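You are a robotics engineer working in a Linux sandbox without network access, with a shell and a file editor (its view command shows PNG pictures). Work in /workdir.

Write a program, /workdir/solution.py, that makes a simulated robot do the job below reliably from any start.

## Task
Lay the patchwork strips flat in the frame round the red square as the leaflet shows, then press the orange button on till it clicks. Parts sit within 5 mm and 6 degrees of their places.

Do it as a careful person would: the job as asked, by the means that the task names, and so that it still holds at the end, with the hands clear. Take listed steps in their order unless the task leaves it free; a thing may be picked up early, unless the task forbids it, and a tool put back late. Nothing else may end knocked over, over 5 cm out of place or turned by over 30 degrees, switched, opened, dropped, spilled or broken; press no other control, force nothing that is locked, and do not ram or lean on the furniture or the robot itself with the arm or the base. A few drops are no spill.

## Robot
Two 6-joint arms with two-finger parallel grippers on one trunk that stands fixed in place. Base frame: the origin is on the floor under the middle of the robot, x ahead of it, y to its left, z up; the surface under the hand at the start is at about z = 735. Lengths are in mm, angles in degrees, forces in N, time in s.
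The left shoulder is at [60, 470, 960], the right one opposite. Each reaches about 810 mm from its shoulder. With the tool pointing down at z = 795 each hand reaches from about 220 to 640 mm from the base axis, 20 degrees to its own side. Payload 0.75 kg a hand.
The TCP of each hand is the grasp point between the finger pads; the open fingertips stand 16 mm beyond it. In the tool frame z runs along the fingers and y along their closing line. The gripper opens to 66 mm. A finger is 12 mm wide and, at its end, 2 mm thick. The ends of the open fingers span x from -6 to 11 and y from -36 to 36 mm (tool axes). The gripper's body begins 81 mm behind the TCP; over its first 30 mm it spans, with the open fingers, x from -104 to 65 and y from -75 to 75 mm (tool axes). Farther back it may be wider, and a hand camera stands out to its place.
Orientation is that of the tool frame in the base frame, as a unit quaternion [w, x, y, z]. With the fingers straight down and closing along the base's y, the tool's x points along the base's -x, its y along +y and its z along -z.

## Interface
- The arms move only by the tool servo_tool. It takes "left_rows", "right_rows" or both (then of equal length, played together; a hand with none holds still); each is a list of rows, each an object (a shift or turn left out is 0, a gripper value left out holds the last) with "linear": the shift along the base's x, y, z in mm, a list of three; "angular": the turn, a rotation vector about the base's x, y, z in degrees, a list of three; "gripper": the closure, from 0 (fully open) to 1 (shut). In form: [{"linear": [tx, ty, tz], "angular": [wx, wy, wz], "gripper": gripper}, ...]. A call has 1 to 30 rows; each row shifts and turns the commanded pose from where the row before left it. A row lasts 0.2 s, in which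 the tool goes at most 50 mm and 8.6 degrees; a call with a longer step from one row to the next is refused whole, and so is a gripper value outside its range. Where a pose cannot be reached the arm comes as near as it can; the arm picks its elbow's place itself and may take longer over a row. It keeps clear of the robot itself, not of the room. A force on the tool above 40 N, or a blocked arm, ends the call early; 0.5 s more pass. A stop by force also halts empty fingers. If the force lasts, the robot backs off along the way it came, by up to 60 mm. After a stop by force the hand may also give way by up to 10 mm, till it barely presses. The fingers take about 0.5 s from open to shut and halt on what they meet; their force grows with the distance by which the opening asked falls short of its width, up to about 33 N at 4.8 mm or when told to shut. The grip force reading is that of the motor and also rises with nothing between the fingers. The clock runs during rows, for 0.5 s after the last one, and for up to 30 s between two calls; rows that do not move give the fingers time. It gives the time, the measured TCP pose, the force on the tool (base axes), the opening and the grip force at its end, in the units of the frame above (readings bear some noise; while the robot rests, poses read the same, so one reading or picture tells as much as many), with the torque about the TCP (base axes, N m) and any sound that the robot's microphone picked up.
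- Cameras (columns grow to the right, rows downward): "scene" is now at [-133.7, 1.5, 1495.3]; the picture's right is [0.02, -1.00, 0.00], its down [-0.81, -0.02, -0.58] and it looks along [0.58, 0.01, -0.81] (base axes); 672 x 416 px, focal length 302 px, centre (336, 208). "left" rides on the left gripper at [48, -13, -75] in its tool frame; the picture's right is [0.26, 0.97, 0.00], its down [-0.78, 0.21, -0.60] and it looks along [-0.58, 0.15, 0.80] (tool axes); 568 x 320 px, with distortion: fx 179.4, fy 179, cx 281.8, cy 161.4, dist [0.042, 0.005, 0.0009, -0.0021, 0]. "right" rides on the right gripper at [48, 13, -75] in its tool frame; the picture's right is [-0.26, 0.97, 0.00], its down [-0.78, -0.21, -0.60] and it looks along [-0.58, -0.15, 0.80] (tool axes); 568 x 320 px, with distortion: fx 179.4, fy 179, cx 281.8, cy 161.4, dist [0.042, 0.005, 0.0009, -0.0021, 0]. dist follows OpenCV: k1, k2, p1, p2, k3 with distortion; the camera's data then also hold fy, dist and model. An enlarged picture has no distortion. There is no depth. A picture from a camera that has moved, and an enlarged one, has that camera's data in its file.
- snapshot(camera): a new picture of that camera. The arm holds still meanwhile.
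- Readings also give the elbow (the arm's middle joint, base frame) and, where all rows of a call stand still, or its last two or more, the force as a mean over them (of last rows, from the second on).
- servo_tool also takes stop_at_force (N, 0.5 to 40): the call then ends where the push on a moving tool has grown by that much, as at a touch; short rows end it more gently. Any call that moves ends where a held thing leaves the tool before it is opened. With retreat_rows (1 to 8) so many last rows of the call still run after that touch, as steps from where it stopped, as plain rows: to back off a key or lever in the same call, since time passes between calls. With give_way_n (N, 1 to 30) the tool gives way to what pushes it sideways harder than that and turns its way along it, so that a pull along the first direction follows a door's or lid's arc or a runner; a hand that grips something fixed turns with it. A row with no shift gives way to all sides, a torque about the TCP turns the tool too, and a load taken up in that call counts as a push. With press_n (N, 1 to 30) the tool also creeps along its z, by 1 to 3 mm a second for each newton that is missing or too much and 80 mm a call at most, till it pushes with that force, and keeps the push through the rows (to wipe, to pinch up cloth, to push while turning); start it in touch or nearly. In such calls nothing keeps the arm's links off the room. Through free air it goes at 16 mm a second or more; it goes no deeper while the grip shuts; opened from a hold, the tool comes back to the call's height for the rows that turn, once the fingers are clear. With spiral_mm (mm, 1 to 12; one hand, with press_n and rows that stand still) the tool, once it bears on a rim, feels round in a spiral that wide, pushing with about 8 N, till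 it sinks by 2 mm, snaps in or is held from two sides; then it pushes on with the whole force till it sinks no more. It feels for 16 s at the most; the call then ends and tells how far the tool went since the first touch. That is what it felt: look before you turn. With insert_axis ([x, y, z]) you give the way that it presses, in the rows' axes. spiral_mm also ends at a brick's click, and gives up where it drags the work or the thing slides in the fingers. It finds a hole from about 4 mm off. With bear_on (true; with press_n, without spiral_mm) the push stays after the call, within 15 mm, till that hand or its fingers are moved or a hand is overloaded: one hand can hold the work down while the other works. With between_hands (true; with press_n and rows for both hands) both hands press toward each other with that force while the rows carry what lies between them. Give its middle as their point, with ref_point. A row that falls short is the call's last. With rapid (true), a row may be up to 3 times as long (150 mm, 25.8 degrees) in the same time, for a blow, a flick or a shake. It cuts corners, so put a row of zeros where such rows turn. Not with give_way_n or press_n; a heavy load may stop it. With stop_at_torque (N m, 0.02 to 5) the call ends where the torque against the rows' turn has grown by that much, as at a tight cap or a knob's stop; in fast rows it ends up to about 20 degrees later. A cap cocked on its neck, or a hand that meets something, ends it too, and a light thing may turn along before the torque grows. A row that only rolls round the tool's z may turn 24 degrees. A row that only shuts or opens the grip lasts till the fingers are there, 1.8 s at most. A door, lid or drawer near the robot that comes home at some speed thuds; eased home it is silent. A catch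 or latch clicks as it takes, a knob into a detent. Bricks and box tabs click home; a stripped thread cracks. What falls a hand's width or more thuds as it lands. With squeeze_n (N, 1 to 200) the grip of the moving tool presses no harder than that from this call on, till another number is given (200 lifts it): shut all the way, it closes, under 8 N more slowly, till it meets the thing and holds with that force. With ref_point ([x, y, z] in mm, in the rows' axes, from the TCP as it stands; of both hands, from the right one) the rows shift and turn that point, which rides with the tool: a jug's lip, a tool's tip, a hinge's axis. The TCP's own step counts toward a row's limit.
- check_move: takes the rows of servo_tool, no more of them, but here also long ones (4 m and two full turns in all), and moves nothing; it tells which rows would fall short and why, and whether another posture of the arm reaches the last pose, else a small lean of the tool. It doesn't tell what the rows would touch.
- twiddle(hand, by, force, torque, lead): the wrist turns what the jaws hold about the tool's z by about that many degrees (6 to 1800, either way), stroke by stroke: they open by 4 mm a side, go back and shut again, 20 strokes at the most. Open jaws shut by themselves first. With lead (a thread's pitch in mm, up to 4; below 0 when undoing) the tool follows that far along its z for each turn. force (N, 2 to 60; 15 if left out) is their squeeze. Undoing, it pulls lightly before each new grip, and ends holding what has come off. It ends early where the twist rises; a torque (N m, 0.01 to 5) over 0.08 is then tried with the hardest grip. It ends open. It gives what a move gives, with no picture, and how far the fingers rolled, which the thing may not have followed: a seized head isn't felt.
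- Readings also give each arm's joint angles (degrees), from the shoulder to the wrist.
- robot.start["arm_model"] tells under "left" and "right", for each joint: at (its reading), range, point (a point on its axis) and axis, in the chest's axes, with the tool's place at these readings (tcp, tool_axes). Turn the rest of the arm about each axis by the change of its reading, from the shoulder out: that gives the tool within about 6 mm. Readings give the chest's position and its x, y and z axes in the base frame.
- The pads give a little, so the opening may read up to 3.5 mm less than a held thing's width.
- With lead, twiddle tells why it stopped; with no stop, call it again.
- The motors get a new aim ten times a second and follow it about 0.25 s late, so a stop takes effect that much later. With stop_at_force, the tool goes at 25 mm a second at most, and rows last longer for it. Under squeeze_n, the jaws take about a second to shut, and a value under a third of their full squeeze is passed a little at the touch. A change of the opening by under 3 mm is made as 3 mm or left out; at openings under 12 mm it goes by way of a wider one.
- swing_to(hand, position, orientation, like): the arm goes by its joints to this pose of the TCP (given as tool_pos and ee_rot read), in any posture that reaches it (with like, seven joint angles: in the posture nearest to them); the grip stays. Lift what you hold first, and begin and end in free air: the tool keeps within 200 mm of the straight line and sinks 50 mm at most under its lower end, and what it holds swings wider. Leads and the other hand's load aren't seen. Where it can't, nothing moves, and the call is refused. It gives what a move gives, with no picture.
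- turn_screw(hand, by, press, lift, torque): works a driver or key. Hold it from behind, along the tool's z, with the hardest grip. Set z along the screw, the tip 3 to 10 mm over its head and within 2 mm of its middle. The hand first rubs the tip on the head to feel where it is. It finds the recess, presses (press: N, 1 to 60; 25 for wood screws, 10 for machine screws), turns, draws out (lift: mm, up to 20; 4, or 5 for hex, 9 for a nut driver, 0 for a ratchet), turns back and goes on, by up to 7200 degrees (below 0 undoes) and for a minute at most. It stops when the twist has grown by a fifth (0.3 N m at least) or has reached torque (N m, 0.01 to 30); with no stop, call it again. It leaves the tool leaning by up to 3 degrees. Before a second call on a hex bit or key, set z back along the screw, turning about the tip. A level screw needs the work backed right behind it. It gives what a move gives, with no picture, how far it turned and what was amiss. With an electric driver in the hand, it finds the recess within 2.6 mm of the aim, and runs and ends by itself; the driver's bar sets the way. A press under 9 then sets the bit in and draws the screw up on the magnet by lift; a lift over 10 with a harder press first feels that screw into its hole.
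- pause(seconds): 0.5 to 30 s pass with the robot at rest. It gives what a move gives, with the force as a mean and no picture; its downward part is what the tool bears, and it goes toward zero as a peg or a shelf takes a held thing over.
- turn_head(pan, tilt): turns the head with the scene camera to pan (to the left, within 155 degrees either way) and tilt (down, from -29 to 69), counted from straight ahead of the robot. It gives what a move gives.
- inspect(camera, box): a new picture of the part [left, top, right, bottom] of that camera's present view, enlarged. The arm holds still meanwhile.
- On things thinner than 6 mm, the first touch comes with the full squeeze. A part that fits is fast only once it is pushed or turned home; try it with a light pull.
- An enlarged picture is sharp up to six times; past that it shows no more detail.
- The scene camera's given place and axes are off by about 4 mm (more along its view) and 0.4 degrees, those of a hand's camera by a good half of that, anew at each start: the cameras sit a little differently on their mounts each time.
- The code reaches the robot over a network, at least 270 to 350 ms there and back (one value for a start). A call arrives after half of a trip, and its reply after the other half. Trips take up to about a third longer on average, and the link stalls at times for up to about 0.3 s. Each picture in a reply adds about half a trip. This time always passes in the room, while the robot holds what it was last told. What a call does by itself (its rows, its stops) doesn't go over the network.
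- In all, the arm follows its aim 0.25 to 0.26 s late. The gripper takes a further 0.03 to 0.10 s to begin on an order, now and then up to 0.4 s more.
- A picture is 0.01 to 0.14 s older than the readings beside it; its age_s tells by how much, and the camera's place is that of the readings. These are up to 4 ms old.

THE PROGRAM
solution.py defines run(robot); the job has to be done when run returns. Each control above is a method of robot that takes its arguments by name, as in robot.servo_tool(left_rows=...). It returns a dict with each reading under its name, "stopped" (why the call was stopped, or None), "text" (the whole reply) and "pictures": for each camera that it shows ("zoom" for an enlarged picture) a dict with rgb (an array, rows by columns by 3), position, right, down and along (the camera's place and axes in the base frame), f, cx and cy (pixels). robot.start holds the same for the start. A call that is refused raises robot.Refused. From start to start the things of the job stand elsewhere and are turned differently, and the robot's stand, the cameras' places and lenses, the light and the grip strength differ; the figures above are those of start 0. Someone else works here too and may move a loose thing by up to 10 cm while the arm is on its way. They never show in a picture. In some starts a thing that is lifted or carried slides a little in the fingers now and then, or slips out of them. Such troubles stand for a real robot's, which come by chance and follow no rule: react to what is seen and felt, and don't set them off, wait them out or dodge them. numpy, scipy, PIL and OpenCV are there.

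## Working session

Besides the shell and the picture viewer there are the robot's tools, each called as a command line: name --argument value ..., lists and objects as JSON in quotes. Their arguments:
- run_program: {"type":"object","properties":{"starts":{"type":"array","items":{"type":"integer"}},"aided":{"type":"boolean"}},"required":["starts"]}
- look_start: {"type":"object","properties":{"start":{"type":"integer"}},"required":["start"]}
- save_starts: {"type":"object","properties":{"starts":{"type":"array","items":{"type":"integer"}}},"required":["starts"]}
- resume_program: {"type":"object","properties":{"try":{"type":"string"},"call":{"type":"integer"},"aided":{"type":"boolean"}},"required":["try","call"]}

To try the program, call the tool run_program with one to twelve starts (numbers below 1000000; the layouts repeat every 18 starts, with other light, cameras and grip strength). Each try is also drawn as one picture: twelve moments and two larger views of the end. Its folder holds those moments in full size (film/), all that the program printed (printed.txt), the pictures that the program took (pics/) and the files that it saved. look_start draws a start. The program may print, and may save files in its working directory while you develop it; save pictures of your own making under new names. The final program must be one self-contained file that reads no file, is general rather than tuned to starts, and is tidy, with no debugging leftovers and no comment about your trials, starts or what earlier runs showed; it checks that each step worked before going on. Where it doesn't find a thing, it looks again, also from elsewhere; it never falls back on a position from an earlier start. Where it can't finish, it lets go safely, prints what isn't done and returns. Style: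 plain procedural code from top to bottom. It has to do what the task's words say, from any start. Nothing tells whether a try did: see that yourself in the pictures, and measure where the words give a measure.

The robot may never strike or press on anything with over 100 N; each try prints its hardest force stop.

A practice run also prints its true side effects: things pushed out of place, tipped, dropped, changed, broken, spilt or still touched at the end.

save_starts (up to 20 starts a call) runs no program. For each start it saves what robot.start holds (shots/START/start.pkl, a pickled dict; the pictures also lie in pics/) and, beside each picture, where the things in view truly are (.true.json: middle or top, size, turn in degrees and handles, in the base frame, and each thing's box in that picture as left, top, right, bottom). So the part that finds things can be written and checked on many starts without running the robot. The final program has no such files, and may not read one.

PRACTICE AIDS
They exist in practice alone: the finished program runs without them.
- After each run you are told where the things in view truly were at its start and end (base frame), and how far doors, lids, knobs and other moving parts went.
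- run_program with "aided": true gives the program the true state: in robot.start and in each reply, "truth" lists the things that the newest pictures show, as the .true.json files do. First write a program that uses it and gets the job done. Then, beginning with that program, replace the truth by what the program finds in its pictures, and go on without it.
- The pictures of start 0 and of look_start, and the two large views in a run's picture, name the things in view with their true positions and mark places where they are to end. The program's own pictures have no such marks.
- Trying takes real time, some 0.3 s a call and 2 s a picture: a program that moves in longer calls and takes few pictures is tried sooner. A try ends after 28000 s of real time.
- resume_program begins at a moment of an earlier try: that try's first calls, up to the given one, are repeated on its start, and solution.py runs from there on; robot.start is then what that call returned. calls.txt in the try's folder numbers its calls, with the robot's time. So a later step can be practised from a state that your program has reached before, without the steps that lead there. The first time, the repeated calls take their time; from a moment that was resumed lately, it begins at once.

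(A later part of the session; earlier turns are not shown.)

```bash
cd /workdir && ls && wc -l src/* && cat src/a_geometry.py
```

```text
H.pkl
W.pkl
WW.pkl
build.py
cases.py
dev.py
devhead.py
devtail.py
ed.py
exp
ident.py
kin.py
lib.py
mont.py
pics
replay.py
rng.sh
runs
shots
show.sh
solution.py
src
start0
t1.py
t10.py
t11.py
t12.py
t13.py
t14.py
t2.py
t3.py
t4.py
t5.py
t6.py
t7.py
t8.py
t9.py
tab.py
  223 src/a_geometry.py
  199 src/b_fit.py
  222 src/c_survey.py
  234 src/d_motion.py
  291 src/e_look.py
  153 src/f_plan.py
  248 src/g_hands.py
   84 src/h_task.py
 1654 total
import cv2
import numpy as np
from scipy import ndimage
from scipy.spatial import ConvexHull
from scipy.spatial.transform import Rotation

# ---------------------------------------------------------------- the kit

TABLE_Z = 735.0
MAT_Z = 741.0
MAT = np.array([360.0, 880.0])
FLOOR = 7.0            # heights in the frame, from its underside
WALL = 16.0
PIN_TOP = 29.0
OUTER = 116.0          # half widths of the frame
INNER = 100.5
WIDTH = 20.0           # section of a strip
THICK = 16.0
TIP = 16.0             # from the tool point to the ends of the fingers

# The gripper's rail, bracket, motor and camera, as corners in the tool's axes.
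GRIPPER_BOXES = [([-22, -75, -112], [22, 75, -81]), ([-104, -24, -135], [-22, 24, -78]),
                 ([-28, -25, -225], [28, 25, -112]), ([22, -30, -112], [66, 30, -68])]

RINGS = [
    [("yellow", 40), ("pink", 60), ("teal", 60), ("blue", 80)],
    [("cream", 80), ("yellow", 100), ("green", 100), ("purple", 120)],
    [("pink", 120), ("white", 140), ("blue", 140), ("teal", 160)],
    [("yellow", 160), ("cream", 180), ("purple", 180), ("green", 200)],
]

# Log ratios of red and of blue to green, against the grey of the mat.
TINTS = {"red": (0.94, -0.06), "orange": (0.65, -0.7), "yellow": (0.14, -0.52), "pink": (0.27, 0.05),
         "teal": (-0.49, 0.02), "blue": (-0.15, 0.39), "cream": (0.1, -0.18), "green": (-0.3, -0.37),
         "purple": (0.28, 0.39), "white": (0.0, 0.0), "brown": (0.3, -0.23), "grey": (0.0, 0.0)}

# ---------------------------------------------------------------- geometry

X, Y, Z = np.eye(3)


def unit(v):
    return v / (np.linalg.norm(v, axis=-1, keepdims=True) + 1e-12)


def bell(value, width):
    return np.exp(-0.5 * (value / width) ** 2)


def ramp(value, low, high):
    return np.clip((value - low) / (high - low), 0, 1)


def shift(x=0.0, y=0.0, z=0.0):
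    T = np.eye(4)
    T[:3, 3] = x, y, z
    return T


def turn(x=0.0, y=0.0, z=0.0):
    """The pose turned by a rotation vector in degrees."""
    T = np.eye(4)
    T[:3, :3] = cv2.Rodrigues(np.radians([x, y, z]))[0]
    return T


def inverse(T):
    return np.linalg.inv(T)


def apply(T, points):
    return np.asarray(points, float) @ T[:3, :3].T + T[:3, 3]


def moved(T, twist):
    """The pose shifted by twist[:3] and turned about its own origin by twist[3:], in base axes."""
    out = turn(*twist[3:]) @ T
    out[..., :3, 3] = T[..., :3, 3] + twist[:3]
    return out


def twist_between(A, B):
    spin = Rotation.from_matrix(B[:3, :3] @ A[:3, :3].T).as_rotvec(degrees=True)
    return np.r_[B[:3, 3] - A[:3, 3], spin]


def yaw_of(T):
    return np.degrees(np.arctan2(T[1, 0], T[0, 0]))


def corners(low, high):
    return np.array([[x, y, z] for x in (low[0], high[0]) for y in (low[1], high[1])
                     for z in (low[2], high[2])], float)


def convex(points, radius=0.0, shortest=7.0, piece=14.0):
    """A convex solid rounded by radius: its faces, and its edges cut into short pieces."""
    points = np.asarray(points, float)
    hull = ConvexHull(points)
    edges = []
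    for i, neighbours in enumerate(hull.neighbors):
        for k, j in enumerate(neighbours):
            first, second = hull.equations[i, :3], hull.equations[j, :3]
            a, b = points[np.delete(hull.simplices[i], k)]
            length = np.linalg.norm(b - a)
            if j > i and first @ second < 0.9999 and length >= shortest:
                count = int(np.ceil(length / piece))
                step = (b - a) / count
                edges += [[a + step * (m + 0.5), step / 2, first, second] for m in range(count)]
    planes = np.unique(hull.equations.round(6), axis=0) - [0, 0, 0, radius]
    return {"points": points, "planes": planes, "radius": radius,
            "edges": np.array(edges).reshape(-1, 4, 3)}


def block(size, radius=0.0, centre=(0, 0, 0), **cut):
    half = np.array(size) / 2 - radius
    return convex(corners(-half, half) + centre, radius, **cut)


def frame_solids():
    profile = [(OUTER, 0), (OUTER, WALL - 3), (OUTER - 3, WALL), (INNER + 1.5, WALL),
               (INNER, WALL - 1.5), (INNER, FLOOR)]
    wall = [[r, side * r, z] for r, z in profile for side in (-1, 1)]
    solids = [convex(apply(turn(z=90 * k), wall), shortest=50) for k in range(4)]
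    return solids + [block([6, 6, PIN_TOP - FLOOR + 2], 2.95, [0, 0, (PIN_TOP + FLOOR - 2) / 2])]


def button_solids():
    angles = np.radians(np.arange(0, 360, 22.5))
    rings = [(9.7, -4.0), (9.7, 1.3), (4.5, 4.0)]
    return [convex([[r * np.cos(a), r * np.sin(a), z] for r, z in rings for a in angles], 3.0, shortest=1.5)]


def finger_points(opening, shares):
    """Corners of cuts through both fingers, at shares of the way from their ends to where they bend."""
    end = corners([-2.1, 0, TIP], [7.75, 2.1, TIP])[::2]
    bend = corners([-15, 3.5, -20], [14, 20.5, -20])[::2]
    finger = np.concatenate([end + share * (bend - end) for share in shares]) + [0, opening / 2, 0]
    return np.array([finger, finger * [1, -1, 1]])


def fingertip_solids(opening):
    blades = [convex(points, piece=4) for points in finger_points(opening, [0, 1])]
    return [dict(blade, edges=blade["edges"][blade["edges"][:, 0, 2] > -5]) for blade in blades]


def finger_solids(opening, margin):
    knuckle = np.r_[corners([-23, 5, -50], [24, 25, -42]), corners([-18, 6, -81], [16, 25, -80])]
    knuckles = [np.r_[bend, (knuckle + [0, opening / 2, 0]) * [1, side, 1]]
                for bend, side in zip(finger_points(opening, [1]), (1, -1))]
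    return [convex(points, margin) for points in [*finger_points(opening, [0, 1]), *knuckles]]


def gripper_points(opening):
    """Points of the fingers and the gripper's body that would touch something first."""
    boxes = [corners(*box) for box in GRIPPER_BOXES]
    middles = [(box[1::2] + box[[3, 7, 1, 5]]) / 2 for box in boxes]
    return np.concatenate([*finger_points(opening, [0, 0.14, 0.28, 0.45, 0.7, 1]), *boxes, *middles])


def hidden(eye, points, bodies, slack=1.0):
    """Which points lie behind some body, seen from eye."""
    out = np.zeros(len(points), bool)
    reach = 1 - slack / np.linalg.norm(points - eye, axis=1)
    for body in bodies:
        local = inverse(body["pose"])
        start, rays = apply(local, eye), (points - eye) @ local[:3, :3].T
        for solid in body["solids"]:
            normals = solid["planes"][:, :3]
            rate = rays @ normals.T
            cross = -(normals @ start + solid["planes"][:, 3]) / np.where(abs(rate) < 1e-9, 1e-9, rate)
            enter = np.where(rate < 0, cross, 0).max(1)
            leave = np.where(rate >= 0, cross, 9).min(1)
            out |= (enter < leave) & (enter < reach)
    return out


def make_bodies():
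    """All things on the table, the pieces in the leaflet's order, each with its place in the frame."""
    def body(name, colour, solids, **more):
        return name, dict(name=name, colour=colour, solids=solids, pose=None, sure=False, laid=False, tries=0, **more)

    level = FLOOR + THICK / 2
    board = apply(turn(y=30), corners([-3, -212, 0], [20, 212, 300]))
    bodies = [body("mat", "grey", [block([*MAT, 6], 0, [0, 0, -3], piece=30)]),
              body("leaflet", "grey", [convex(board)]),
              body("frame", "brown", frame_solids()),
              body("red square", "red", [block([39.6, 39.6, THICK], 1.5, piece=8)], cloth=True,
                   size=np.array([40, 40, THICK]), turns=4, place=shift(z=level), ring=0)]
    for ring, strips in enumerate(RINGS, 1):
        for side, (colour, length) in enumerate(strips):
            # A strip's x runs along it and its y points away from the red square.
            place = turn(z=-90 * (side + 1)) @ shift(-10 if side in (1, 2) else 0, 10 + WIDTH * ring, level)
            solid = block([length - 0.4, WIDTH - 0.4, THICK], 1.5, piece=9)
            bodies.append(body(f"{colour} {length} mm strip", colour, [solid], cloth=True,
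                               size=np.array([length, WIDTH, THICK]), turns=2, place=place, ring=ring))
    bodies.append(body("orange button", "orange", button_solids(), size=np.array([25.0, 25.0, 14.0]),
                       clicked=False, turns=12, place=shift(z=FLOOR + THICK + 7), ring=5))
    return {name: dict(body, number=number) for number, (name, body) in enumerate(bodies)}


def pieces(bodies):
    return [body for body in bodies.values() if "size" in body]


def located(bodies, but=None):
    return [body for body in bodies.values() if body["pose"] is not None and body is not but]


def clearance(points, bodies):
    """For each point, about how far it is from the nearest of the bodies."""
    least = np.full(np.shape(points)[:-1], 999.0)
    for body in bodies:
        local = apply(inverse(body["pose"]), points)
        for solid in body["solids"]:
            least = np.minimum(least, (local @ solid["planes"][:, :3].T + solid["planes"][:, 3]).max(-1))
    return least


def beyond(body, half, points):
    """How far points lie outside a rectangle round the body's middle, seen from above."""
    return (abs(apply(inverse(body["pose"]), points)[..., :2]) - half).max(-1)
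```

```bash
cd /workdir && cat src/b_fit.py
```

```text
# ---------------------------------------------------------------- fitting models to pictures

ROUGH = 1.0
SCAN = 32              # samples to either side of an edge


def as_view(picture):
    pose = np.eye(4)
    pose[:3] = np.array([picture[key] for key in ("right", "down", "along", "position")], float).T
    pose[:3, :3] = Rotation.from_matrix(pose[:3, :3]).as_matrix()
    return {"rgb": np.asarray(picture["rgb"], np.float32), "pose": pose, "grey": np.zeros(2),
            "f": np.array([picture["f"], picture.get("fy", picture["f"])]),
            "centre": np.array([picture["cx"], picture["cy"]]) - 0.5,
            "dist": np.array(picture.get("dist", np.zeros(5)), float), "covers": []}


def project(view, points):
    """Pixels of points; far outside the picture for those behind the camera."""
    local = apply(inverse(view["pose"]), points)
    depth = np.maximum(local[..., 2], 0.2 * np.linalg.norm(local, axis=-1))
    x, y = local[..., 0] / depth, local[..., 1] / depth
    k1, k2, p1, p2, k3 = view["dist"]
    r = x * x + y * y
    gain = 1 + r * (k1 + r * (k2 + r * k3))
    bent = np.stack([x * gain + 2 * p1 * x * y + p2 * (r + 2 * x * x),
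                     y * gain + p1 * (r + 2 * y * y) + 2 * p2 * x * y], -1)
    return np.where(local[..., 2:] > 0, bent * view["f"] + view["centre"], -9999)


def colours_at(view, points):
    """Colours at an array of points; NaN outside the picture."""
    pixels = project(view, points).astype(np.float32).reshape(len(points), -1, 2)
    colours = cv2.remap(view["rgb"], pixels, None, cv2.INTER_LINEAR, borderValue=(np.nan,) * 3)
    return colours.reshape(np.shape(points))


def tint(rgb):
    """Log ratios of red and blue to green, and log brightness."""
    log = np.log(rgb + 6.0)
    return np.stack([log[..., 0] - log[..., 1], log[..., 2] - log[..., 1], log.mean(-1)], -1)


def outline(eye, body):
    """Pieces of the body's edges that face the eye: middle, half length, normal, and whether a crease."""
    start = apply(inverse(body["pose"]), eye)
    found = []
    for solid in body["solids"]:
        middle, half, first, second = solid["edges"].transpose(1, 0, 2)
        sight = unit(start - middle)
        facing = np.sort([(first * sight).sum(1), (second * sight).sum(1)], axis=0)
        # Cloth that is seen at a grazing angle does not show its colour.
        grazing = 0.2 * body.get("cloth", False)
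        rim = (facing[0] < grazing) & (facing[1] >= grazing)
        crease = (facing[0] > 0.25) & body.get("cloth", False)
        outward = unit(first + second)
        normal = unit(np.cross(half, sight))
        downward = (first - second) * np.sign((second - first) @ body["pose"][2, :3] + 1e-9)[:, None]
        normal *= np.sign((normal * np.where(rim[:, None], outward, downward)).sum(1, keepdims=True) + 1e-9)
        middle = middle + solid["radius"] * np.where(rim[:, None], normal, outward)
        found.append(np.c_[middle, half, normal, crease][rim | crease])
    found = np.concatenate(found)
    axes = body["pose"][:3, :3]
    return apply(body["pose"], found[:, :3]), found[:, 3:6] @ axes.T, found[:, 6:9] @ axes.T, found[:, 9] > 0


def lever(points, normals, origin):
    """How far each point goes along its normal per unit of a twist about origin."""
    return np.c_[normals, np.radians(np.cross(points - origin, normals))]


def either_side(profile, widths):
    """Means of each profile over so many samples before and after each sample."""
    index, each = np.arange(2 * SCAN + 1), np.arange(len(profile))[:, None]
    width = np.minimum(np.maximum(widths.round().astype(int), 1)[:, None], np.minimum(index, 2 * SCAN - index))
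    total = np.cumsum(profile, 1) - profile / 2
    count = np.maximum(width, 1)[..., None]
    return (total - total[each, index - width]) / count, (total[each, index + width] - total) / count


def contrast(inside, outside):
    """How much two patches differ in tint, brightness and roughness."""
    change = (tint(inside[..., :3]) - tint(outside[..., :3])) * [1, 1, 0.3]
    return np.hypot(np.linalg.norm(change, axis=-1), ROUGH * (inside[..., 3] - outside[..., 3]))


def scan_edges(view, body, spread, bodies, origin, scale):
    """For each visible piece of the body's edges, how edge-like the picture is at each offset across it."""
    eye = view["pose"][:3, 3]
    middle, half, normal, crease = outline(eye, body)
    others = [b for b in bodies if b["name"] != body["name"]] + view["covers"]
    probes = np.concatenate([middle + 0.7 * half, middle - 0.7 * half])
    seen = np.isfinite(colours_at(view, probes)[:, 0])
    if seen.any():
        seen &= ~(hidden(eye, probes, others, 2.5) | hidden(eye, probes, [body], 12.0))
    seen = seen.reshape(2, -1).all(0)
    sight = unit(middle - eye)
    pixel = np.linalg.norm(middle - eye, axis=1) * (sight @ view["pose"][:3, 2]) / view["f"][0]
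    seen &= (pixel > 0) & (pixel < 2.6) & (np.linalg.norm(np.cross(half, sight), axis=1) > 0.6 * pixel)
    if not seen.any():
        return None
    middle, half, normal, crease, pixel = (a[seen] for a in (middle, half, normal, crease, pixel))
    effect = lever(middle, normal, origin) @ spread
    step = np.maximum(np.maximum(0.5 * pixel, 0.15), (3 * scale * np.linalg.norm(effect, axis=1) + 5) / SCAN)
    across = np.arange(-SCAN, SCAN + 1)[None, :, None, None] * (step[:, None] * normal)[:, None, None]
    along = np.linspace(-0.9, 0.9, 10)[None, None, :, None] * half[:, None, None]
    samples = colours_at(view, middle[:, None, None] + across + along)
    blind = np.isnan(samples[..., 0]).any(2)
    samples = np.nan_to_num(samples)
    profile = np.dstack([samples.mean(2), np.log(samples[..., 2] + 6).std(2), blind])

    inside, outside = either_side(profile, np.maximum(1.6, 2.5 * pixel) / step)
    strength = contrast(inside, outside)
    if body.get("cloth"):
        # The pattern of the cloth makes edges too, but they vanish over a wider stretch.
        strength = np.minimum(strength, 1.3 * contrast(*either_side(profile, 5.0 / step)))
    own = np.array(TINTS[body["colour"]])
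    apart = np.linalg.norm(tint(np.array([inside, outside])[..., :3])[..., :2] - view["grey"] - own, axis=-1)
    strength *= 0.1 + 0.9 * bell(np.maximum(apart[0], apart[1] * crease[:, None]), 0.12 + 0.35 * np.linalg.norm(own))
    strength[inside[..., 4] + outside[..., 4] > 0] = 0
    slope = (np.gradient(profile[..., :3], axis=1) * unit(outside[..., :3] - inside[..., :3])).sum(-1)
    return {"effect": effect, "step": step, "pixel": pixel, "score": strength / (strength + 0.15),
            "slope": ndimage.gaussian_filter1d(slope, 1.0, axis=1)}


def search_edges(effect, step, score):
    """A rough guess at the unknowns, by trying many at random, six unknowns at a time."""
    random, guess = np.random.default_rng(0), np.zeros(effect.shape[1])
    for first in range(0, len(guess), 6):
        part = effect[:, first:first + 6]
        each = np.flatnonzero(abs(part).sum(1) > 0)
        if len(each) == 0:
            continue
        tries = random.normal(size=(3000, part.shape[1]))
        tries[:1000] *= 0.4
        for blur, scatter in ((3.0, 0.3), (2.0, 0.15), (1.2, 0.07), (0.8, 0.03), (0.6, 0.0)):
            smooth = ndimage.gaussian_filter1d(score ** 2, blur, axis=1)
            at = np.rint((effect[each] @ guess + tries @ part[each].T) / step[each]).astype(int) + SCAN
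            merit = smooth[each, np.clip(at, 0, 2 * SCAN)].mean(1) * np.exp(-0.008 * (tries ** 2).sum(1))
            best = tries[np.argsort(-merit)[:40]]
            tries = np.r_[best, np.repeat(best, 25, 0) + scatter * random.normal(size=(1000, part.shape[1]))]
        guess[first:first + 6] = best[0]
    return guess


def match_edges(scans, start, search):
    """The unknowns that lay the models' edges on those of the pictures, and how well each edge agrees."""
    effect, step, pixel, score, slope = (np.concatenate([s[key] for s in scans])
                                         for key in ("effect", "step", "pixel", "score", "slope"))
    each, index = np.arange(len(step)), np.arange(-SCAN, SCAN + 1)
    noise = 0.3 + 0.4 * pixel
    change = search_edges(effect, step, score) if search else 0 * start
    for window in (3.0, 2.0, 1.5):
        gap = (index * step[:, None] - (effect @ change)[:, None]) / noise[:, None]
        peak = np.argmax(score * bell(gap, 2.5 * window), 1)
        near = bell(index + SCAN - peak[:, None], 2.5) * np.maximum(slope, 1e-3) ** 2
        offset = step * (near @ index) / near.sum(1)
        for _ in range(4):
            trust = ramp(score[each, peak], 0, 0.4) ** 2
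            trust /= (1 + ((offset - effect @ change) / (window * noise)) ** 2) ** 2
            weighted = effect.T * trust / noise ** 2 / 3
            change = np.linalg.solve(weighted @ effect + np.eye(len(start)), weighted @ offset - start)
    return start + change, trust


def about(origin, twist):
    """The motion that a twist about origin makes."""
    return moved(shift(*origin), twist) @ shift(*-origin)


def fit_edges(links, bodies, origin):
    """Fits unknowns of unit spread to pictures.

    A link (view, body, spread) says that in this view the body is off by the twist spread @ unknowns about
    origin. Returns the unknowns and, for each link, how well each visible edge agrees (0 to 1).
    """
    unknowns = np.zeros(links[0][2].shape[1])
    for scale in (1.0, 0.4):
        scans = []
        for view, body, spread in links:
            back = inverse(about(origin, spread @ unknowns))
            covers = [dict(cover, pose=back @ cover["pose"]) for cover in view["covers"]]
            scans.append(scan_edges(dict(view, pose=back @ view["pose"], covers=covers), body, spread,
                                    bodies, origin, scale))
        if not any(scans):
            return 0 * unknowns, [np.zeros(0) for _ in links]
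        unknowns, trust = match_edges([scan for scan in scans if scan], unknowns, scale == 1.0)
    return unknowns, np.split(trust, np.cumsum([len(scan["step"]) if scan else 0 for scan in scans])[:-1])


def support(trusts):
    """The share of the visible edges that agree."""
    return np.concatenate(trusts).sum() / max(sum(map(len, trusts)), 4)


def fit_body(views, body, bodies, spread):
    """Where the body truly lies, near its supposed pose."""
    unknowns, trusts = fit_edges([(view, body, spread) for view in views], bodies, body["pose"][:3, 3])
    return {"pose": moved(body["pose"], spread @ unknowns), "support": support(trusts)}
```

```bash
cd /workdir && cat src/c_survey.py
```

```text
# ---------------------------------------------------------------- finding things on the table

CELL = 2.5             # mm per cell of the plan view


def flat_spread(shift_mm, turn_deg):
    return np.diag([shift_mm, shift_mm, 0.0, 0.0, 0.0, turn_deg])


def own_spread(pose, shifts, turns):
    """A spread given in the axes of the pose."""
    return np.kron(np.eye(2), pose[:3, :3]) @ np.diag([*shifts, *turns])


def recentred(spread, pose, origin):
    """A spread of twists about the pose's origin, written as twists about another."""
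    return np.r_[spread[:3] + np.cross(np.radians(spread[3:].T), origin - pose[:3, 3]).T, spread[3:]]


def plan_view(views):
    """The table from above: place, tint and fine texture of each cell."""
    fine = np.mgrid[190:880:CELL / 2, -680:680:CELL / 2, MAT_Z + 8:MAT_Z + 9][..., 0].transpose(1, 2, 0)
    colours = np.full(fine.shape, np.nan, np.float32)
    for view in views:
        colours = np.where(np.isnan(colours), colours_at(view, fine), colours)
    seen = ndimage.binary_erosion(np.isfinite(colours[..., 0]), iterations=4)
    colours = np.nan_to_num(colours)
    light = ndimage.gaussian_filter(tint(colours)[..., 2], 0.5)
    detail = ndimage.uniform_filter(abs(light - ndimage.median_filter(light, 7)), 3)
    detail = ndimage.median_filter(detail[::2, ::2], 5)
    grain = np.percentile(detail[seen[::2, ::2]], 25)
    texture = (detail - 1.3 * grain) / (0.006 + 0.7 * grain)
    tints = tint(cv2.GaussianBlur(colours, (0, 0), 1.3))[::2, ::2]
    tints[..., :2] -= views[0]["grey"]
    return {"points": fine[::2, ::2], "tints": tints, "texture": texture, "seen": seen[::2, ::2]}


def filled(values, known):
    """The values, with the nearest known one in each cell that is not known."""
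    return values[tuple(ndimage.distance_transform_edt(~known, return_distances=False, return_indices=True))]


def likeness(plan, colour):
    """How much each cell looks like the colour, be it paled by bright light or deepened by shade."""
    tints, own = plan["tints"][..., :2], np.array(TINTS[colour])
    size = np.linalg.norm(own)
    if size == 0:
        return bell(np.linalg.norm(tints, axis=-1), 0.11) * plan["seen"]
    share = tints @ own / size ** 2
    aside = np.linalg.norm(tints - share[..., None] * own, axis=-1)
    return bell(aside, 0.04 + 0.14 * size) * ramp(share, 0.25, 0.65) * ramp(share, 2.0, 1.45) * plan["seen"]


def best_matches(plan, evidence, patches, yaws, count=1, bonus=0.0):
    """Poses at which a pattern of weighted patches (x, y, length, width, weight) fits the evidence best."""
    radius = int(max(np.hypot(abs(x) + a / 2, abs(y) + b / 2) for x, y, a, b, _ in patches) / CELL) + 1
    cells = np.mgrid[-radius:radius + 1, -radius:radius + 1, 0:1][..., 0].transpose(1, 2, 0) * CELL
    scores = []
    for yaw in yaws:
        local = apply(turn(z=-yaw), cells)
        kernel = np.zeros(local.shape[:2])
        for x, y, a, b, weight in patches:
            patch = ramp((abs(local[..., :2] - [x, y]) - [a / 2, b / 2]).max(-1), CELL / 2, -CELL / 2)
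            kernel += weight * patch / patch.sum()
        scores.append(cv2.filter2D(evidence.astype(np.float32), -1, kernel, borderType=cv2.BORDER_CONSTANT))
    score, yaw = np.max(scores, 0) + bonus, np.array(yaws)[np.argmax(scores, 0)]
    found = []
    for _ in range(count):
        at = np.unravel_index(score.argmax(), score.shape)
        found.append((score[at], shift(*plan["points"][at][:2], MAT_Z) @ turn(z=yaw[at])))
        score[np.linalg.norm(plan["points"] - plan["points"][at], axis=-1) < 22] = -9
    return found


def find_mat(views, plan, bodies):
    """Finds the dark mat, and returns the correction of the scene camera that its known shape gives."""
    mat, (a, b) = bodies["mat"], MAT
    light = filled(plan["tints"][..., 2], plan["seen"])
    contrast = np.clip(light - ndimage.gaussian_filter(light, 6), -0.06, 0.06)
    border = [patch for side in (-1, 1) for out in (-1, 1) for patch in
              ((side * (a / 2 + 7 * out), 0, 12, b, out), (0, side * (b / 2 + 7 * out), a, 12, out))]
    fits = [fit_body(views, dict(mat, pose=on_level(views[0], pose @ shift(z=8), MAT_Z)), [], flat_spread(5, 0.6))
            for _, pose in best_matches(plan, contrast * plan["seen"], border, np.arange(-12, 12.1, 1.0), 5)]
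    mat.update(pose=max(fits, key=lambda fit: fit["support"])["pose"], sure=True)
    eye, spread = views[0]["pose"][:3, 3], np.diag([4, 4, 5, 0.3, 0.3, 0.3])
    slide = recentred(flat_spread(2, 0.2), mat["pose"], eye)
    unknowns, trusts = fit_edges([(view, mat, np.c_[-spread, slide]) for view in views], [], eye)
    mat["pose"] = about(eye, slide @ unknowns[6:]) @ mat["pose"]
    return about(eye, spread @ unknowns[:6]), support(trusts)


def mat_grey(view, bodies):
    """The tint of the bare mat in a picture, or None if too little of it shows."""
    points = apply(bodies["mat"]["pose"], np.mgrid[-170:171:10, -430:431:10, 0:1].reshape(3, -1).T)
    points = points[np.isfinite(colours_at(view, points)[:, 0])]
    if bodies["frame"]["pose"] is not None:
        points = points[beyond(bodies["frame"], OUTER, points) > 10]
    points = points[~hidden(view["pose"][:3, 3], points, located(bodies) + view["covers"])]
    return np.median(tint(colours_at(view, points)), 0)[:2] if len(points) > 60 else None


def find_frame(views, plan, bodies):
    frame = bodies["frame"]
    walls = [patch for side in (-1, 1) for patch in
             ((side * 108, 0, 14, 230, 0.25), (0, side * 108, 230, 14, 0.25),
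              (side * 135, 0, 12, 230, -0.15), (0, side * 130, 230, 12, -0.15))]
    off_mat = beyond(bodies["mat"], MAT / 2, plan["points"]) > 0
    _, pose = best_matches(plan, likeness(plan, "brown"), walls, np.arange(-44, 45, 2), bonus=-1.0 * off_mat)[0]
    fit = fit_body(views, dict(frame, pose=pose), [], flat_spread(4, 1.5))
    return fit["pose"] if fit["support"] > 0.3 else None


def find_leaflet(plan, bodies):
    """The foot of the leaflet, by the two dark drawings in its lowest row."""
    behind = apply(inverse(bodies["mat"]["pose"]), plan["points"])[..., 0] - MAT[0] / 2
    light = plan["tints"][..., 2]
    dark = ramp(ndimage.maximum_filter(light, (1, 45)) - light, 0.3, 0.7) * plan["seen"] * (behind > 0)
    pattern = [(65, 0, 70, 85, 1), (60, -136, 70, 70, 1), (12, -65, 18, 220, -0.8),
               (65, -72, 70, 35, -0.5), (65, 60, 70, 16, -0.3), (60, -195, 70, 20, -0.4)]
    return best_matches(plan, dark, pattern, np.arange(-16, 17, 2), bonus=-1.0 * (behind < 0))[0][1] @ shift(z=-6)


def on_level(view, pose, z):
    """The pose slid along the line of sight to the height z."""
    sight = pose[:3, 3] - view["pose"][:3, 3]
    return shift(*sight * (z - pose[2, 3]) / sight[2]) @ pose


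def ground_height(bodies, piece, point):
    """The height of what a piece would lie on with its middle at this point."""
    below = [other["pose"][2, 3] + THICK / 2 for other in pieces(bodies) if other["name"] != piece["name"]
             and other["pose"] is not None and other["sure"] and beyond(other, other["size"][:2] / 2, point) < 1]
    if beyond(bodies["frame"], INNER, point) < 0:
        below.append(MAT_Z + FLOOR)
    return max(below + [MAT_Z if beyond(bodies["mat"], MAT / 2, point) < 0 else TABLE_Z])


def loose_spread(view, piece, pose):
    """What one picture leaves open about a piece that may lean on something."""
    tip = min(8, 450 / piece["size"][0])
    spread = own_spread(pose, [2.5, 2.5, 0], [10, tip, tip / 2 + 1])
    spread[:3, 2] = 5 * unit(pose[:3, 3] - view["pose"][:3, 3])
    return spread


def corners_of(piece, pose):
    return apply(pose, corners(-piece["size"] / 2, piece["size"] / 2))


def lies_level(bodies, piece, pose):
    """Whether a piece can lie flat there, and does not hang over the mat's edge or reach into something."""
    edge = beyond(bodies["mat"], MAT / 2, np.r_[corners_of(piece, pose), [pose[:3, 3]]])
    rim = np.mgrid[-0.5:0.51:0.05, -0.5:0.51:0.5, -0.4:-0.3].reshape(3, -1).T * (piece["size"] - 1)
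    tipping = edge[-1] > -4 and edge.min() < 3
    return not tipping and clearance(apply(pose, rim), located(bodies, but=piece)).min() > -2.5


def fit_lying(views, piece, pose, bodies):
    """Fits a piece near pose as lying flat, and failing that as lying aslant."""
    others = located(bodies, but=piece)
    length, _, thick = piece["size"]
    level = shift(*pose[:3, 3]) @ turn(z=yaw_of(pose))
    level = on_level(views[0], level, ground_height(bodies, piece, pose[:3, 3]) + thick / 2)
    flat = fit_body(views, dict(piece, pose=level), others,
                    own_spread(level, [4.5, 3, 0], [0, 0, 2 + 200 / length]))
    flat["sure"] = flat["support"] > 0.62 and lies_level(bodies, piece, flat["pose"])
    if flat["sure"] or piece["ring"] == 5:
        return flat
    start = on_level(views[0], flat["pose"], level[2, 3] + 4)
    return dict(fit_body(views, dict(piece, pose=start), others, loose_spread(views[0], piece, start)), sure=False)


def tint_error(views, piece, pose, others):
    """How far the colour seen where the piece should be is from its own, in units of what is usual."""
    points = apply(pose, np.mgrid[-0.42:0.43:0.06, -0.25:0.26:0.125, 0.2:0.3].reshape(3, -1).T * piece["size"])
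    own, errors = np.array(TINTS[piece["colour"]]), []
    for view in views:
        colours = colours_at(view, points)
        colours[hidden(view["pose"][:3, 3], points + [0, 0, 5], others + view["covers"])] = np.nan
        tints = tint(colours.reshape(-1, 5, 3).mean(1))[:, :2] - view["grey"]
        errors += [e for e in np.linalg.norm(tints - own, axis=1) if np.isfinite(e)]
    return np.mean(errors) / (0.09 + 0.3 * np.linalg.norm(own)) if errors else 0.0


def find_piece(views, plan, bodies, piece, ruled_out):
    """Searches all the table but where the things ruled out are seen; returns the best fit or None."""
    others = located(bodies, but=piece)
    length, width, _ = piece["size"]
    evidence = likeness(plan, piece["colour"])
    local = apply(inverse(bodies["mat"]["pose"]), plan["points"])
    off_mat = beyond(bodies["mat"], MAT / 2, plan["points"])
    covered = np.zeros(evidence.shape, np.uint8)
    for body in ruled_out:
        for solid in body["solids"] if body["name"] != "mat" else []:
            shadow = [on_level(views[0], shift(*p), MAT_Z + 8)[:2, 3] for p in apply(body["pose"], solid["points"])]
            cells = np.rint((shadow - plan["points"][0, 0, :2]) / CELL).astype(np.int32)
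            cv2.fillConvexPoly(covered, cv2.convexHull(cells[:, ::-1].copy()), 1)
    if piece["colour"] in ("white", "cream"):
        on_wood = beyond(bodies["frame"], OUTER, plan["points"]) < 0
        bare = (off_mat < -7) & ~on_wood
        woven = ramp(plan["texture"] - on_wood, 0.3, 1.3)
        light = plan["tints"][..., 2]
        plain = bare & plan["seen"] & ~ndimage.binary_dilation(covered, iterations=4)
        usual = ndimage.median_filter(filled(light, plain), footprint=(np.indices((41, 41)) % 5).sum(0) == 0)
        evidence *= np.where(bare, ramp(light - usual, 0.15, 0.4) * (0.5 + 0.5 * woven), woven)
    evidence = evidence * (1 - covered)
    pattern = [(0, 0, length - 2, width - 2, 1)] + [patch for side in (-1, 1) for patch in (
        (side * (length / 2 + 13), 0, 8, width - 4, -0.3), (0, side * (width / 2 + 15), length, 6, -0.25))]
    bonus = -0.15 * ramp(off_mat, 0, 100) - 1.0 * ((off_mat > 140) | (local[..., 0] < -MAT[0] / 2 - 30))
    fits = []
    matches = best_matches(plan, evidence, pattern, np.arange(0, 360 / piece["turns"], 5), 3, bonus)
    for score, pose in matches:
        if score > max(0.15, matches[0][0] - 0.3):
            fit = fit_lying(views, piece, pose @ shift(z=8), bodies)
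            fit["merit"] = fit["support"] + 0.5 * score - 0.2 * tint_error(views, piece, fit["pose"], others)
            fit["score"] = score  # dev
            fits.append(fit)
    best = max(fits, key=lambda fit: fit["merit"], default=None)
    if best: best["all"] = sorted([round(f["merit"], 2) for f in fits])  # dev
    return best if best and best["merit"] > 0.45 else None
```

```bash
cd /workdir && cat src/d_motion.py
```

```text
# ---------------------------------------------------------------- moving the arms

UPPER_ARM = np.hypot(60.0, 300.0)
CRANK = np.degrees(np.arctan2(60.0, 300.0))
FOREARM = 300.0
HAND = 199.8
DOWN = np.diag([-1.0, 1.0, -1.0, 1.0])
WIDEST = 66.0
TRUNK = np.array([178.0, 880.0])    # the gripper has to stay ahead of this x or above this z

# Joint angles within which the arm is at ease, and those it is not to be asked to pass.
EASY = np.array([[-150, -60, 56, -120, 30, -140], [150, 55, 150, 120, 105, 140]])
LIMITS = np.array([[-170, -95, 36, -165, 12, -165], [170, 67, 170, 165, 120, 165]])

# A joint rests short of its aim by its sag, and by its friction against the way it came.
FRICTION = np.array([0.14, 1.25, 0.42, 0.12, 0.15, 0.15])
SAG_SPREAD = np.array([0.3, 0.7, 0.7, 0.7, 1.5, 0.5])


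class Setback(Exception):
    """A step did not go as planned; the arms withdraw and the table is looked over again."""


def joint_angles(arm, poses):
    """Joint angles for an array of tool poses, with the elbow up; out of reach the arm is straight."""
    wrist = poses[..., :3, 3] - HAND * poses[..., :3, 2] - arm["shoulder"]
    far = np.linalg.norm(wrist, axis=-1)
    waist = np.arctan2(wrist[..., 1], wrist[..., 0])
    bend = np.arccos(np.clip((far ** 2 - UPPER_ARM ** 2 - FOREARM ** 2) / (2 * UPPER_ARM * FOREARM), -1, 1))
    lift = np.arccos(wrist[..., 2] / far) - np.arctan2(FOREARM * np.sin(bend), UPPER_ARM + FOREARM * np.cos(bend))
    side = np.stack([-np.sin(waist), np.cos(waist), 0 * waist], -1)
    along = np.cross(side, Z) * np.sin(lift + bend)[..., None] + Z * np.cos(lift + bend)[..., None]
    M = np.stack([np.cross(side, along), side, along], -2) @ poses[..., :3, :3]
    angles = [waist, lift, bend, np.arctan2(M[..., 1, 2], M[..., 0, 2]),
              np.arccos(np.clip(M[..., 2, 2], -1, 1)), np.arctan2(M[..., 2, 1], -M[..., 2, 0])]
    return np.degrees(np.stack(angles, -1)) + [0, -CRANK, CRANK, 0, 0, 0]


def tool_pose(arm, q):
    elbow = shift(*arm["shoulder"]) @ turn(z=q[0]) @ turn(y=q[1]) @ shift(60, 0, 300) @ turn(y=q[2])
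    return elbow @ shift(z=FOREARM) @ turn(z=q[3]) @ turn(y=q[4]) @ turn(z=q[5]) @ shift(z=HAND)


def take_readings(arm, reply):
    w, x, y, z = reply[arm["name"] + "_ee_rot"]
    arm["read"] = shift(*reply[arm["name"] + "_tool_pos"])
    arm["read"][:3, :3] = Rotation.from_quat([x, y, z, w]).as_matrix()
    arm["opening"] = reply[arm["name"] + "_opening"]
    arm["force"] = np.array(reply[arm["name"] + "_contact_force"])
    arm["clicks"] += "click" in reply.get("text", "").lower()


def forget_lag(arm):
    """Starts afresh from the pose that is read, when the commanded one is not known."""
    arm["command"], arm["friction"] = arm["read"], FRICTION
    arm["doubt"] = np.array([np.diag([sag + friction, 0.25 * friction]) ** 2
                             for sag, friction in zip(SAG_SPREAD, FRICTION)])


def make_arm(robot, name, side):
    arm = {"robot": robot, "name": name, "side": side, "shoulder": np.array([60.0, 470.0 * side, 960.0]),
           "sightings": [], "grey": np.zeros(2), "held": None, "clicks": 0, "usual support": 0.0}
    take_readings(arm, robot.start)
    arm["given camera"] = arm["camera"] = inverse(arm["read"]) @ as_view(robot.start["pictures"][name])["pose"]
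    forget_lag(arm)
    return arm


def send(arm, commands, opening=None):
    """Plays commanded poses as rows; false if the arm could not follow them all."""
    rows = []
    for command in commands:
        twist = twist_between(arm["command"], command)
        parts = int(max(np.linalg.norm(twist[:3]) / 49, np.linalg.norm(twist[3:]) / 8.5)) + 1
        rows += [{"linear": (twist[:3] / parts).tolist(), "angular": (twist[3:] / parts).tolist()}] * parts
        arm["command"] = command
    if opening is not None:
        rows[0] = dict(rows[0], gripper=float(np.clip(1 - opening / WIDEST, 0, 1)))
    for first in range(0, len(rows), 30):
        reply = arm["robot"].servo_tool(**{arm["name"] + "_rows": rows[first:first + 30]})
        take_readings(arm, reply)
        if reply["stopped"] or "out of reach" in reply["text"]:
            note("SHORT", [line[50:170] for line in reply["text"].splitlines() if "reach" in line])  # dev
            forget_lag(arm)
            if reply["stopped"]:
                raise Setback(reply["stopped"])
            return False
    return True


def press(arm, force, **options):
    """Presses straight down with so many newtons, and tells whether something clicked."""
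    reply = arm["robot"].servo_tool(**{arm["name"] + "_rows": [{}] * 12}, press_n=force, insert_axis=[0, 0, -1],
                                    **options)
    note("PRESS", [line for line in reply["text"].splitlines() if not line.startswith(("left_", "right_", "chest", "head", "clock"))])  # dev
    take_readings(arm, reply)
    forget_lag(arm)


def learn_lag(arm, way, short, gone, travel):
    """Kalman update from how far each joint stayed short of its goal: keeps its friction, returns its sag."""
    change = np.zeros((6, 2))
    for j in range(6):
        drift = min(travel / 60, 1.0) * np.array([0.4 * SAG_SPREAD[j], 0.08 * FRICTION[j]]) + [0.08, 0.004]
        doubt = arm["doubt"][j] + np.diag(drift ** 2)
        row = np.array([1.0, way[j]])
        gain = doubt @ row / (row @ doubt @ row + 0.14 ** 2) * (abs(way[j]) == 1)
        change[j] = gain * np.clip(short[j], -3, 3)
        # A joint that has hardly gone anywhere may have stuck, and its lag may be greater than it seems.
        arm["doubt"][j] = doubt - np.outer(gain, row @ doubt) * (gone[j] > 0.15)
    arm["friction"] = np.clip(arm["friction"] + change[:, 1], 0.3 * FRICTION, 2 * FRICTION)
    return change[:, 0]


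def follow(arm, poses, opening=None, free=True):
    """Leads the read pose through poses, aiming each joint past its goal by its friction."""
    q = joint_angles(arm, np.array([arm["read"], *poses]))
    way, turned_at, aims = np.zeros(6), q[0], []
    for before, after in zip(q, q[1:]):
        turned_at = np.where(way * (after - before) < 0, before, turned_at)
        way = np.clip(way + (after - before) / 0.08, -1, 1)
        aims.append(after + arm["friction"] * way)
    if send(arm, [tool_pose(arm, aim) for aim in aims + 3 * aims[-1:] + [q[-1]]], opening) and free:
        reached = joint_angles(arm, arm["read"])
        sag = learn_lag(arm, way, q[-1] - reached, way * (reached - turned_at), np.linalg.norm(q[-1] - q[0]))
        # Rows count from the last command, so taking it to lie lower makes the next ones allow for the sag.
        arm["command"] = tool_pose(arm, q[-1] - sag)


def line(start, end, step):
    twist = twist_between(start, end)
    count = int(max(np.linalg.norm(twist[:3]) / step, np.linalg.norm(twist[3:]) / 6, 1)) + 1
    return [moved(start, twist * (k + 1) / count) for k in range(count)]


def error_near(arm, pose):
    """The twist from the read to the true tool pose, by the sightings of the hand in like postures."""
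    if not arm["sightings"]:
        return np.zeros(6)
    twists = np.array([twist for _, twist in arm["sightings"]])
    apart = np.array([np.linalg.norm(twist_between(seen, pose) * [1, 1, 1, 3, 3, 1]) for seen, _ in arm["sightings"]])
    return twists[-1] if apart[-1] < 60 else np.average(twists, 0, (50 + apart) ** -4.0)


def true_pose(arm):
    return moved(arm["read"], error_near(arm, arm["read"]))


def strain(arm, poses):
    """How near an array of poses takes the joints to their limits or the gripper to the trunk: 0 at ease, 1 there."""
    joints = (joint_angles(arm, poses)[..., None, :] - EASY) / (LIMITS - EASY)
    worst = np.maximum(joints.max((-1, -2)), 0)
    near = poses[..., 0, 3] < TRUNK[0] + 170
    room = (points_at(poses[near], gripper_points(0)[48:80])[..., ::2] - TRUNK).max(-1).min(-1)
    worst[near] = np.maximum(worst[near], 1 - room / 15)
    return worst


def go_straight(arm, goal, step=8.0, within=99.0, opening=None, free=True):
    """Moves the tool along a line, and corrects a few times till it is within so many millimetres."""
    target = moved(goal, -error_near(arm, arm["read"]))
    if strain(arm, target[None])[0] > 1.6:
        raise Setback("out of reach")
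    for _ in range(5):
        follow(arm, line(arm["read"], target, step), opening, free)
        miss = twist_between(target, arm["read"])
        note("      miss", miss)  # dev
        if np.linalg.norm(miss) < within:
            return
        within *= 1.15
    if np.linalg.norm(miss) > 8:
        raise Setback("the hand does not get where it should")


def set_fingers(arm, opening):
    send(arm, [arm["command"]] * 3, opening)


def as_numbers(pose):
    """Place, yaw, pitch and roll of a tool pose, counted from pointing down."""
    return np.r_[pose[:3, 3], Rotation.from_matrix((pose @ DOWN)[:3, :3]).as_euler("ZYX", degrees=True)]


def as_poses(numbers):
    poses = np.tile(np.eye(4), (len(numbers), 1, 1))
    poses[:, :3, :3] = Rotation.from_euler("ZYX", numbers[:, 3:], degrees=True).as_matrix()
    poses[:, :3, 3] = numbers[:, :3]
    return poses @ DOWN


def points_at(poses, points):
    """The points as each of an array of poses carries them."""
    return points @ poses[..., :3, :3].swapaxes(-1, -2) + poses[..., None, :3, 3]


def routes(start, end, stops):
    """Ways from start to end: turning either way round, on the move or at one of the stops."""
    for laps in (-1, 0, 1):
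        last = end + [0, 0, 0, 360 * laps, 0, 0]
        if abs(last[3] - start[3]) < 345:
            yield [start, last]
            for stop in [start[:2], end[:2], *stops]:
                for shares in ((0.5, 0.5), (0.1, 0.9)):
                    yield [start, *(np.r_[stop, (start + share * (last - start))[2:]] for share in shares), last]


def travel(job, arm, goal, opening=None):
    """Goes from one pose above the table to another by the shortest way that the arm can follow."""
    mat, points = job["bodies"]["mat"], gripper_points(arm["opening"])
    load = np.zeros((1, 3))
    if arm["held"]:
        points, load = np.r_[points, corners_of(arm["held"], arm["grip"])], arm["grip"][None, :3, 3]
    errors = error_near(arm, arm["read"]), error_near(arm, goal)
    stops = [[x, y * arm["side"]] for x in (340, 410, 480, 550) for y in (120, 220, 320)]
    ways = []
    for route in routes(as_numbers(true_pose(arm)), as_numbers(goal), stops):
        counts = [int(max(np.linalg.norm((b - a)[:3]) / 32, np.linalg.norm((b - a)[3:]) / 7.5)) + 1
                  for a, b in zip(route, route[1:])]
        poses = as_poses(np.concatenate([np.linspace(a, b, n + 1)[1:] for a, b, n in zip(route, route[1:], counts)]))
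        reads = moved(poses, -np.mean(errors, 0))
        faults = (ramp(strain(arm, reads), 1.0, 1.6).sum() + (abs(np.diff(joint_angles(arm, reads), axis=0)) > 30).sum()
                  + ramp(clearance(points_at(poses, points), [job["bodies"]["leaflet"]]).min(1), 10, -10).sum())
        brink = ramp(apply(inverse(mat["pose"]), points_at(poses, load))[..., 0] + MAT[0] / 2, 40, 0).sum()
        ways.append((len(poses) + 100 * faults + 3 * brink * bool(arm["held"]), faults, poses))
    _, faults, poses = min(ways, key=lambda way: way[0])
    note("    travel", len(poses), faults)  # dev
    if faults > 3 and goal[2, 3] < MAT_Z + 200:
        raise Setback("no way there")
    follow(arm, [moved(pose, -error) for pose, error in zip(poses, np.linspace(*errors, len(poses) + 1)[1:])], opening)


def parking_pose(arm):
    return shift(220, 490 * arm["side"], 1070) @ DOWN
```

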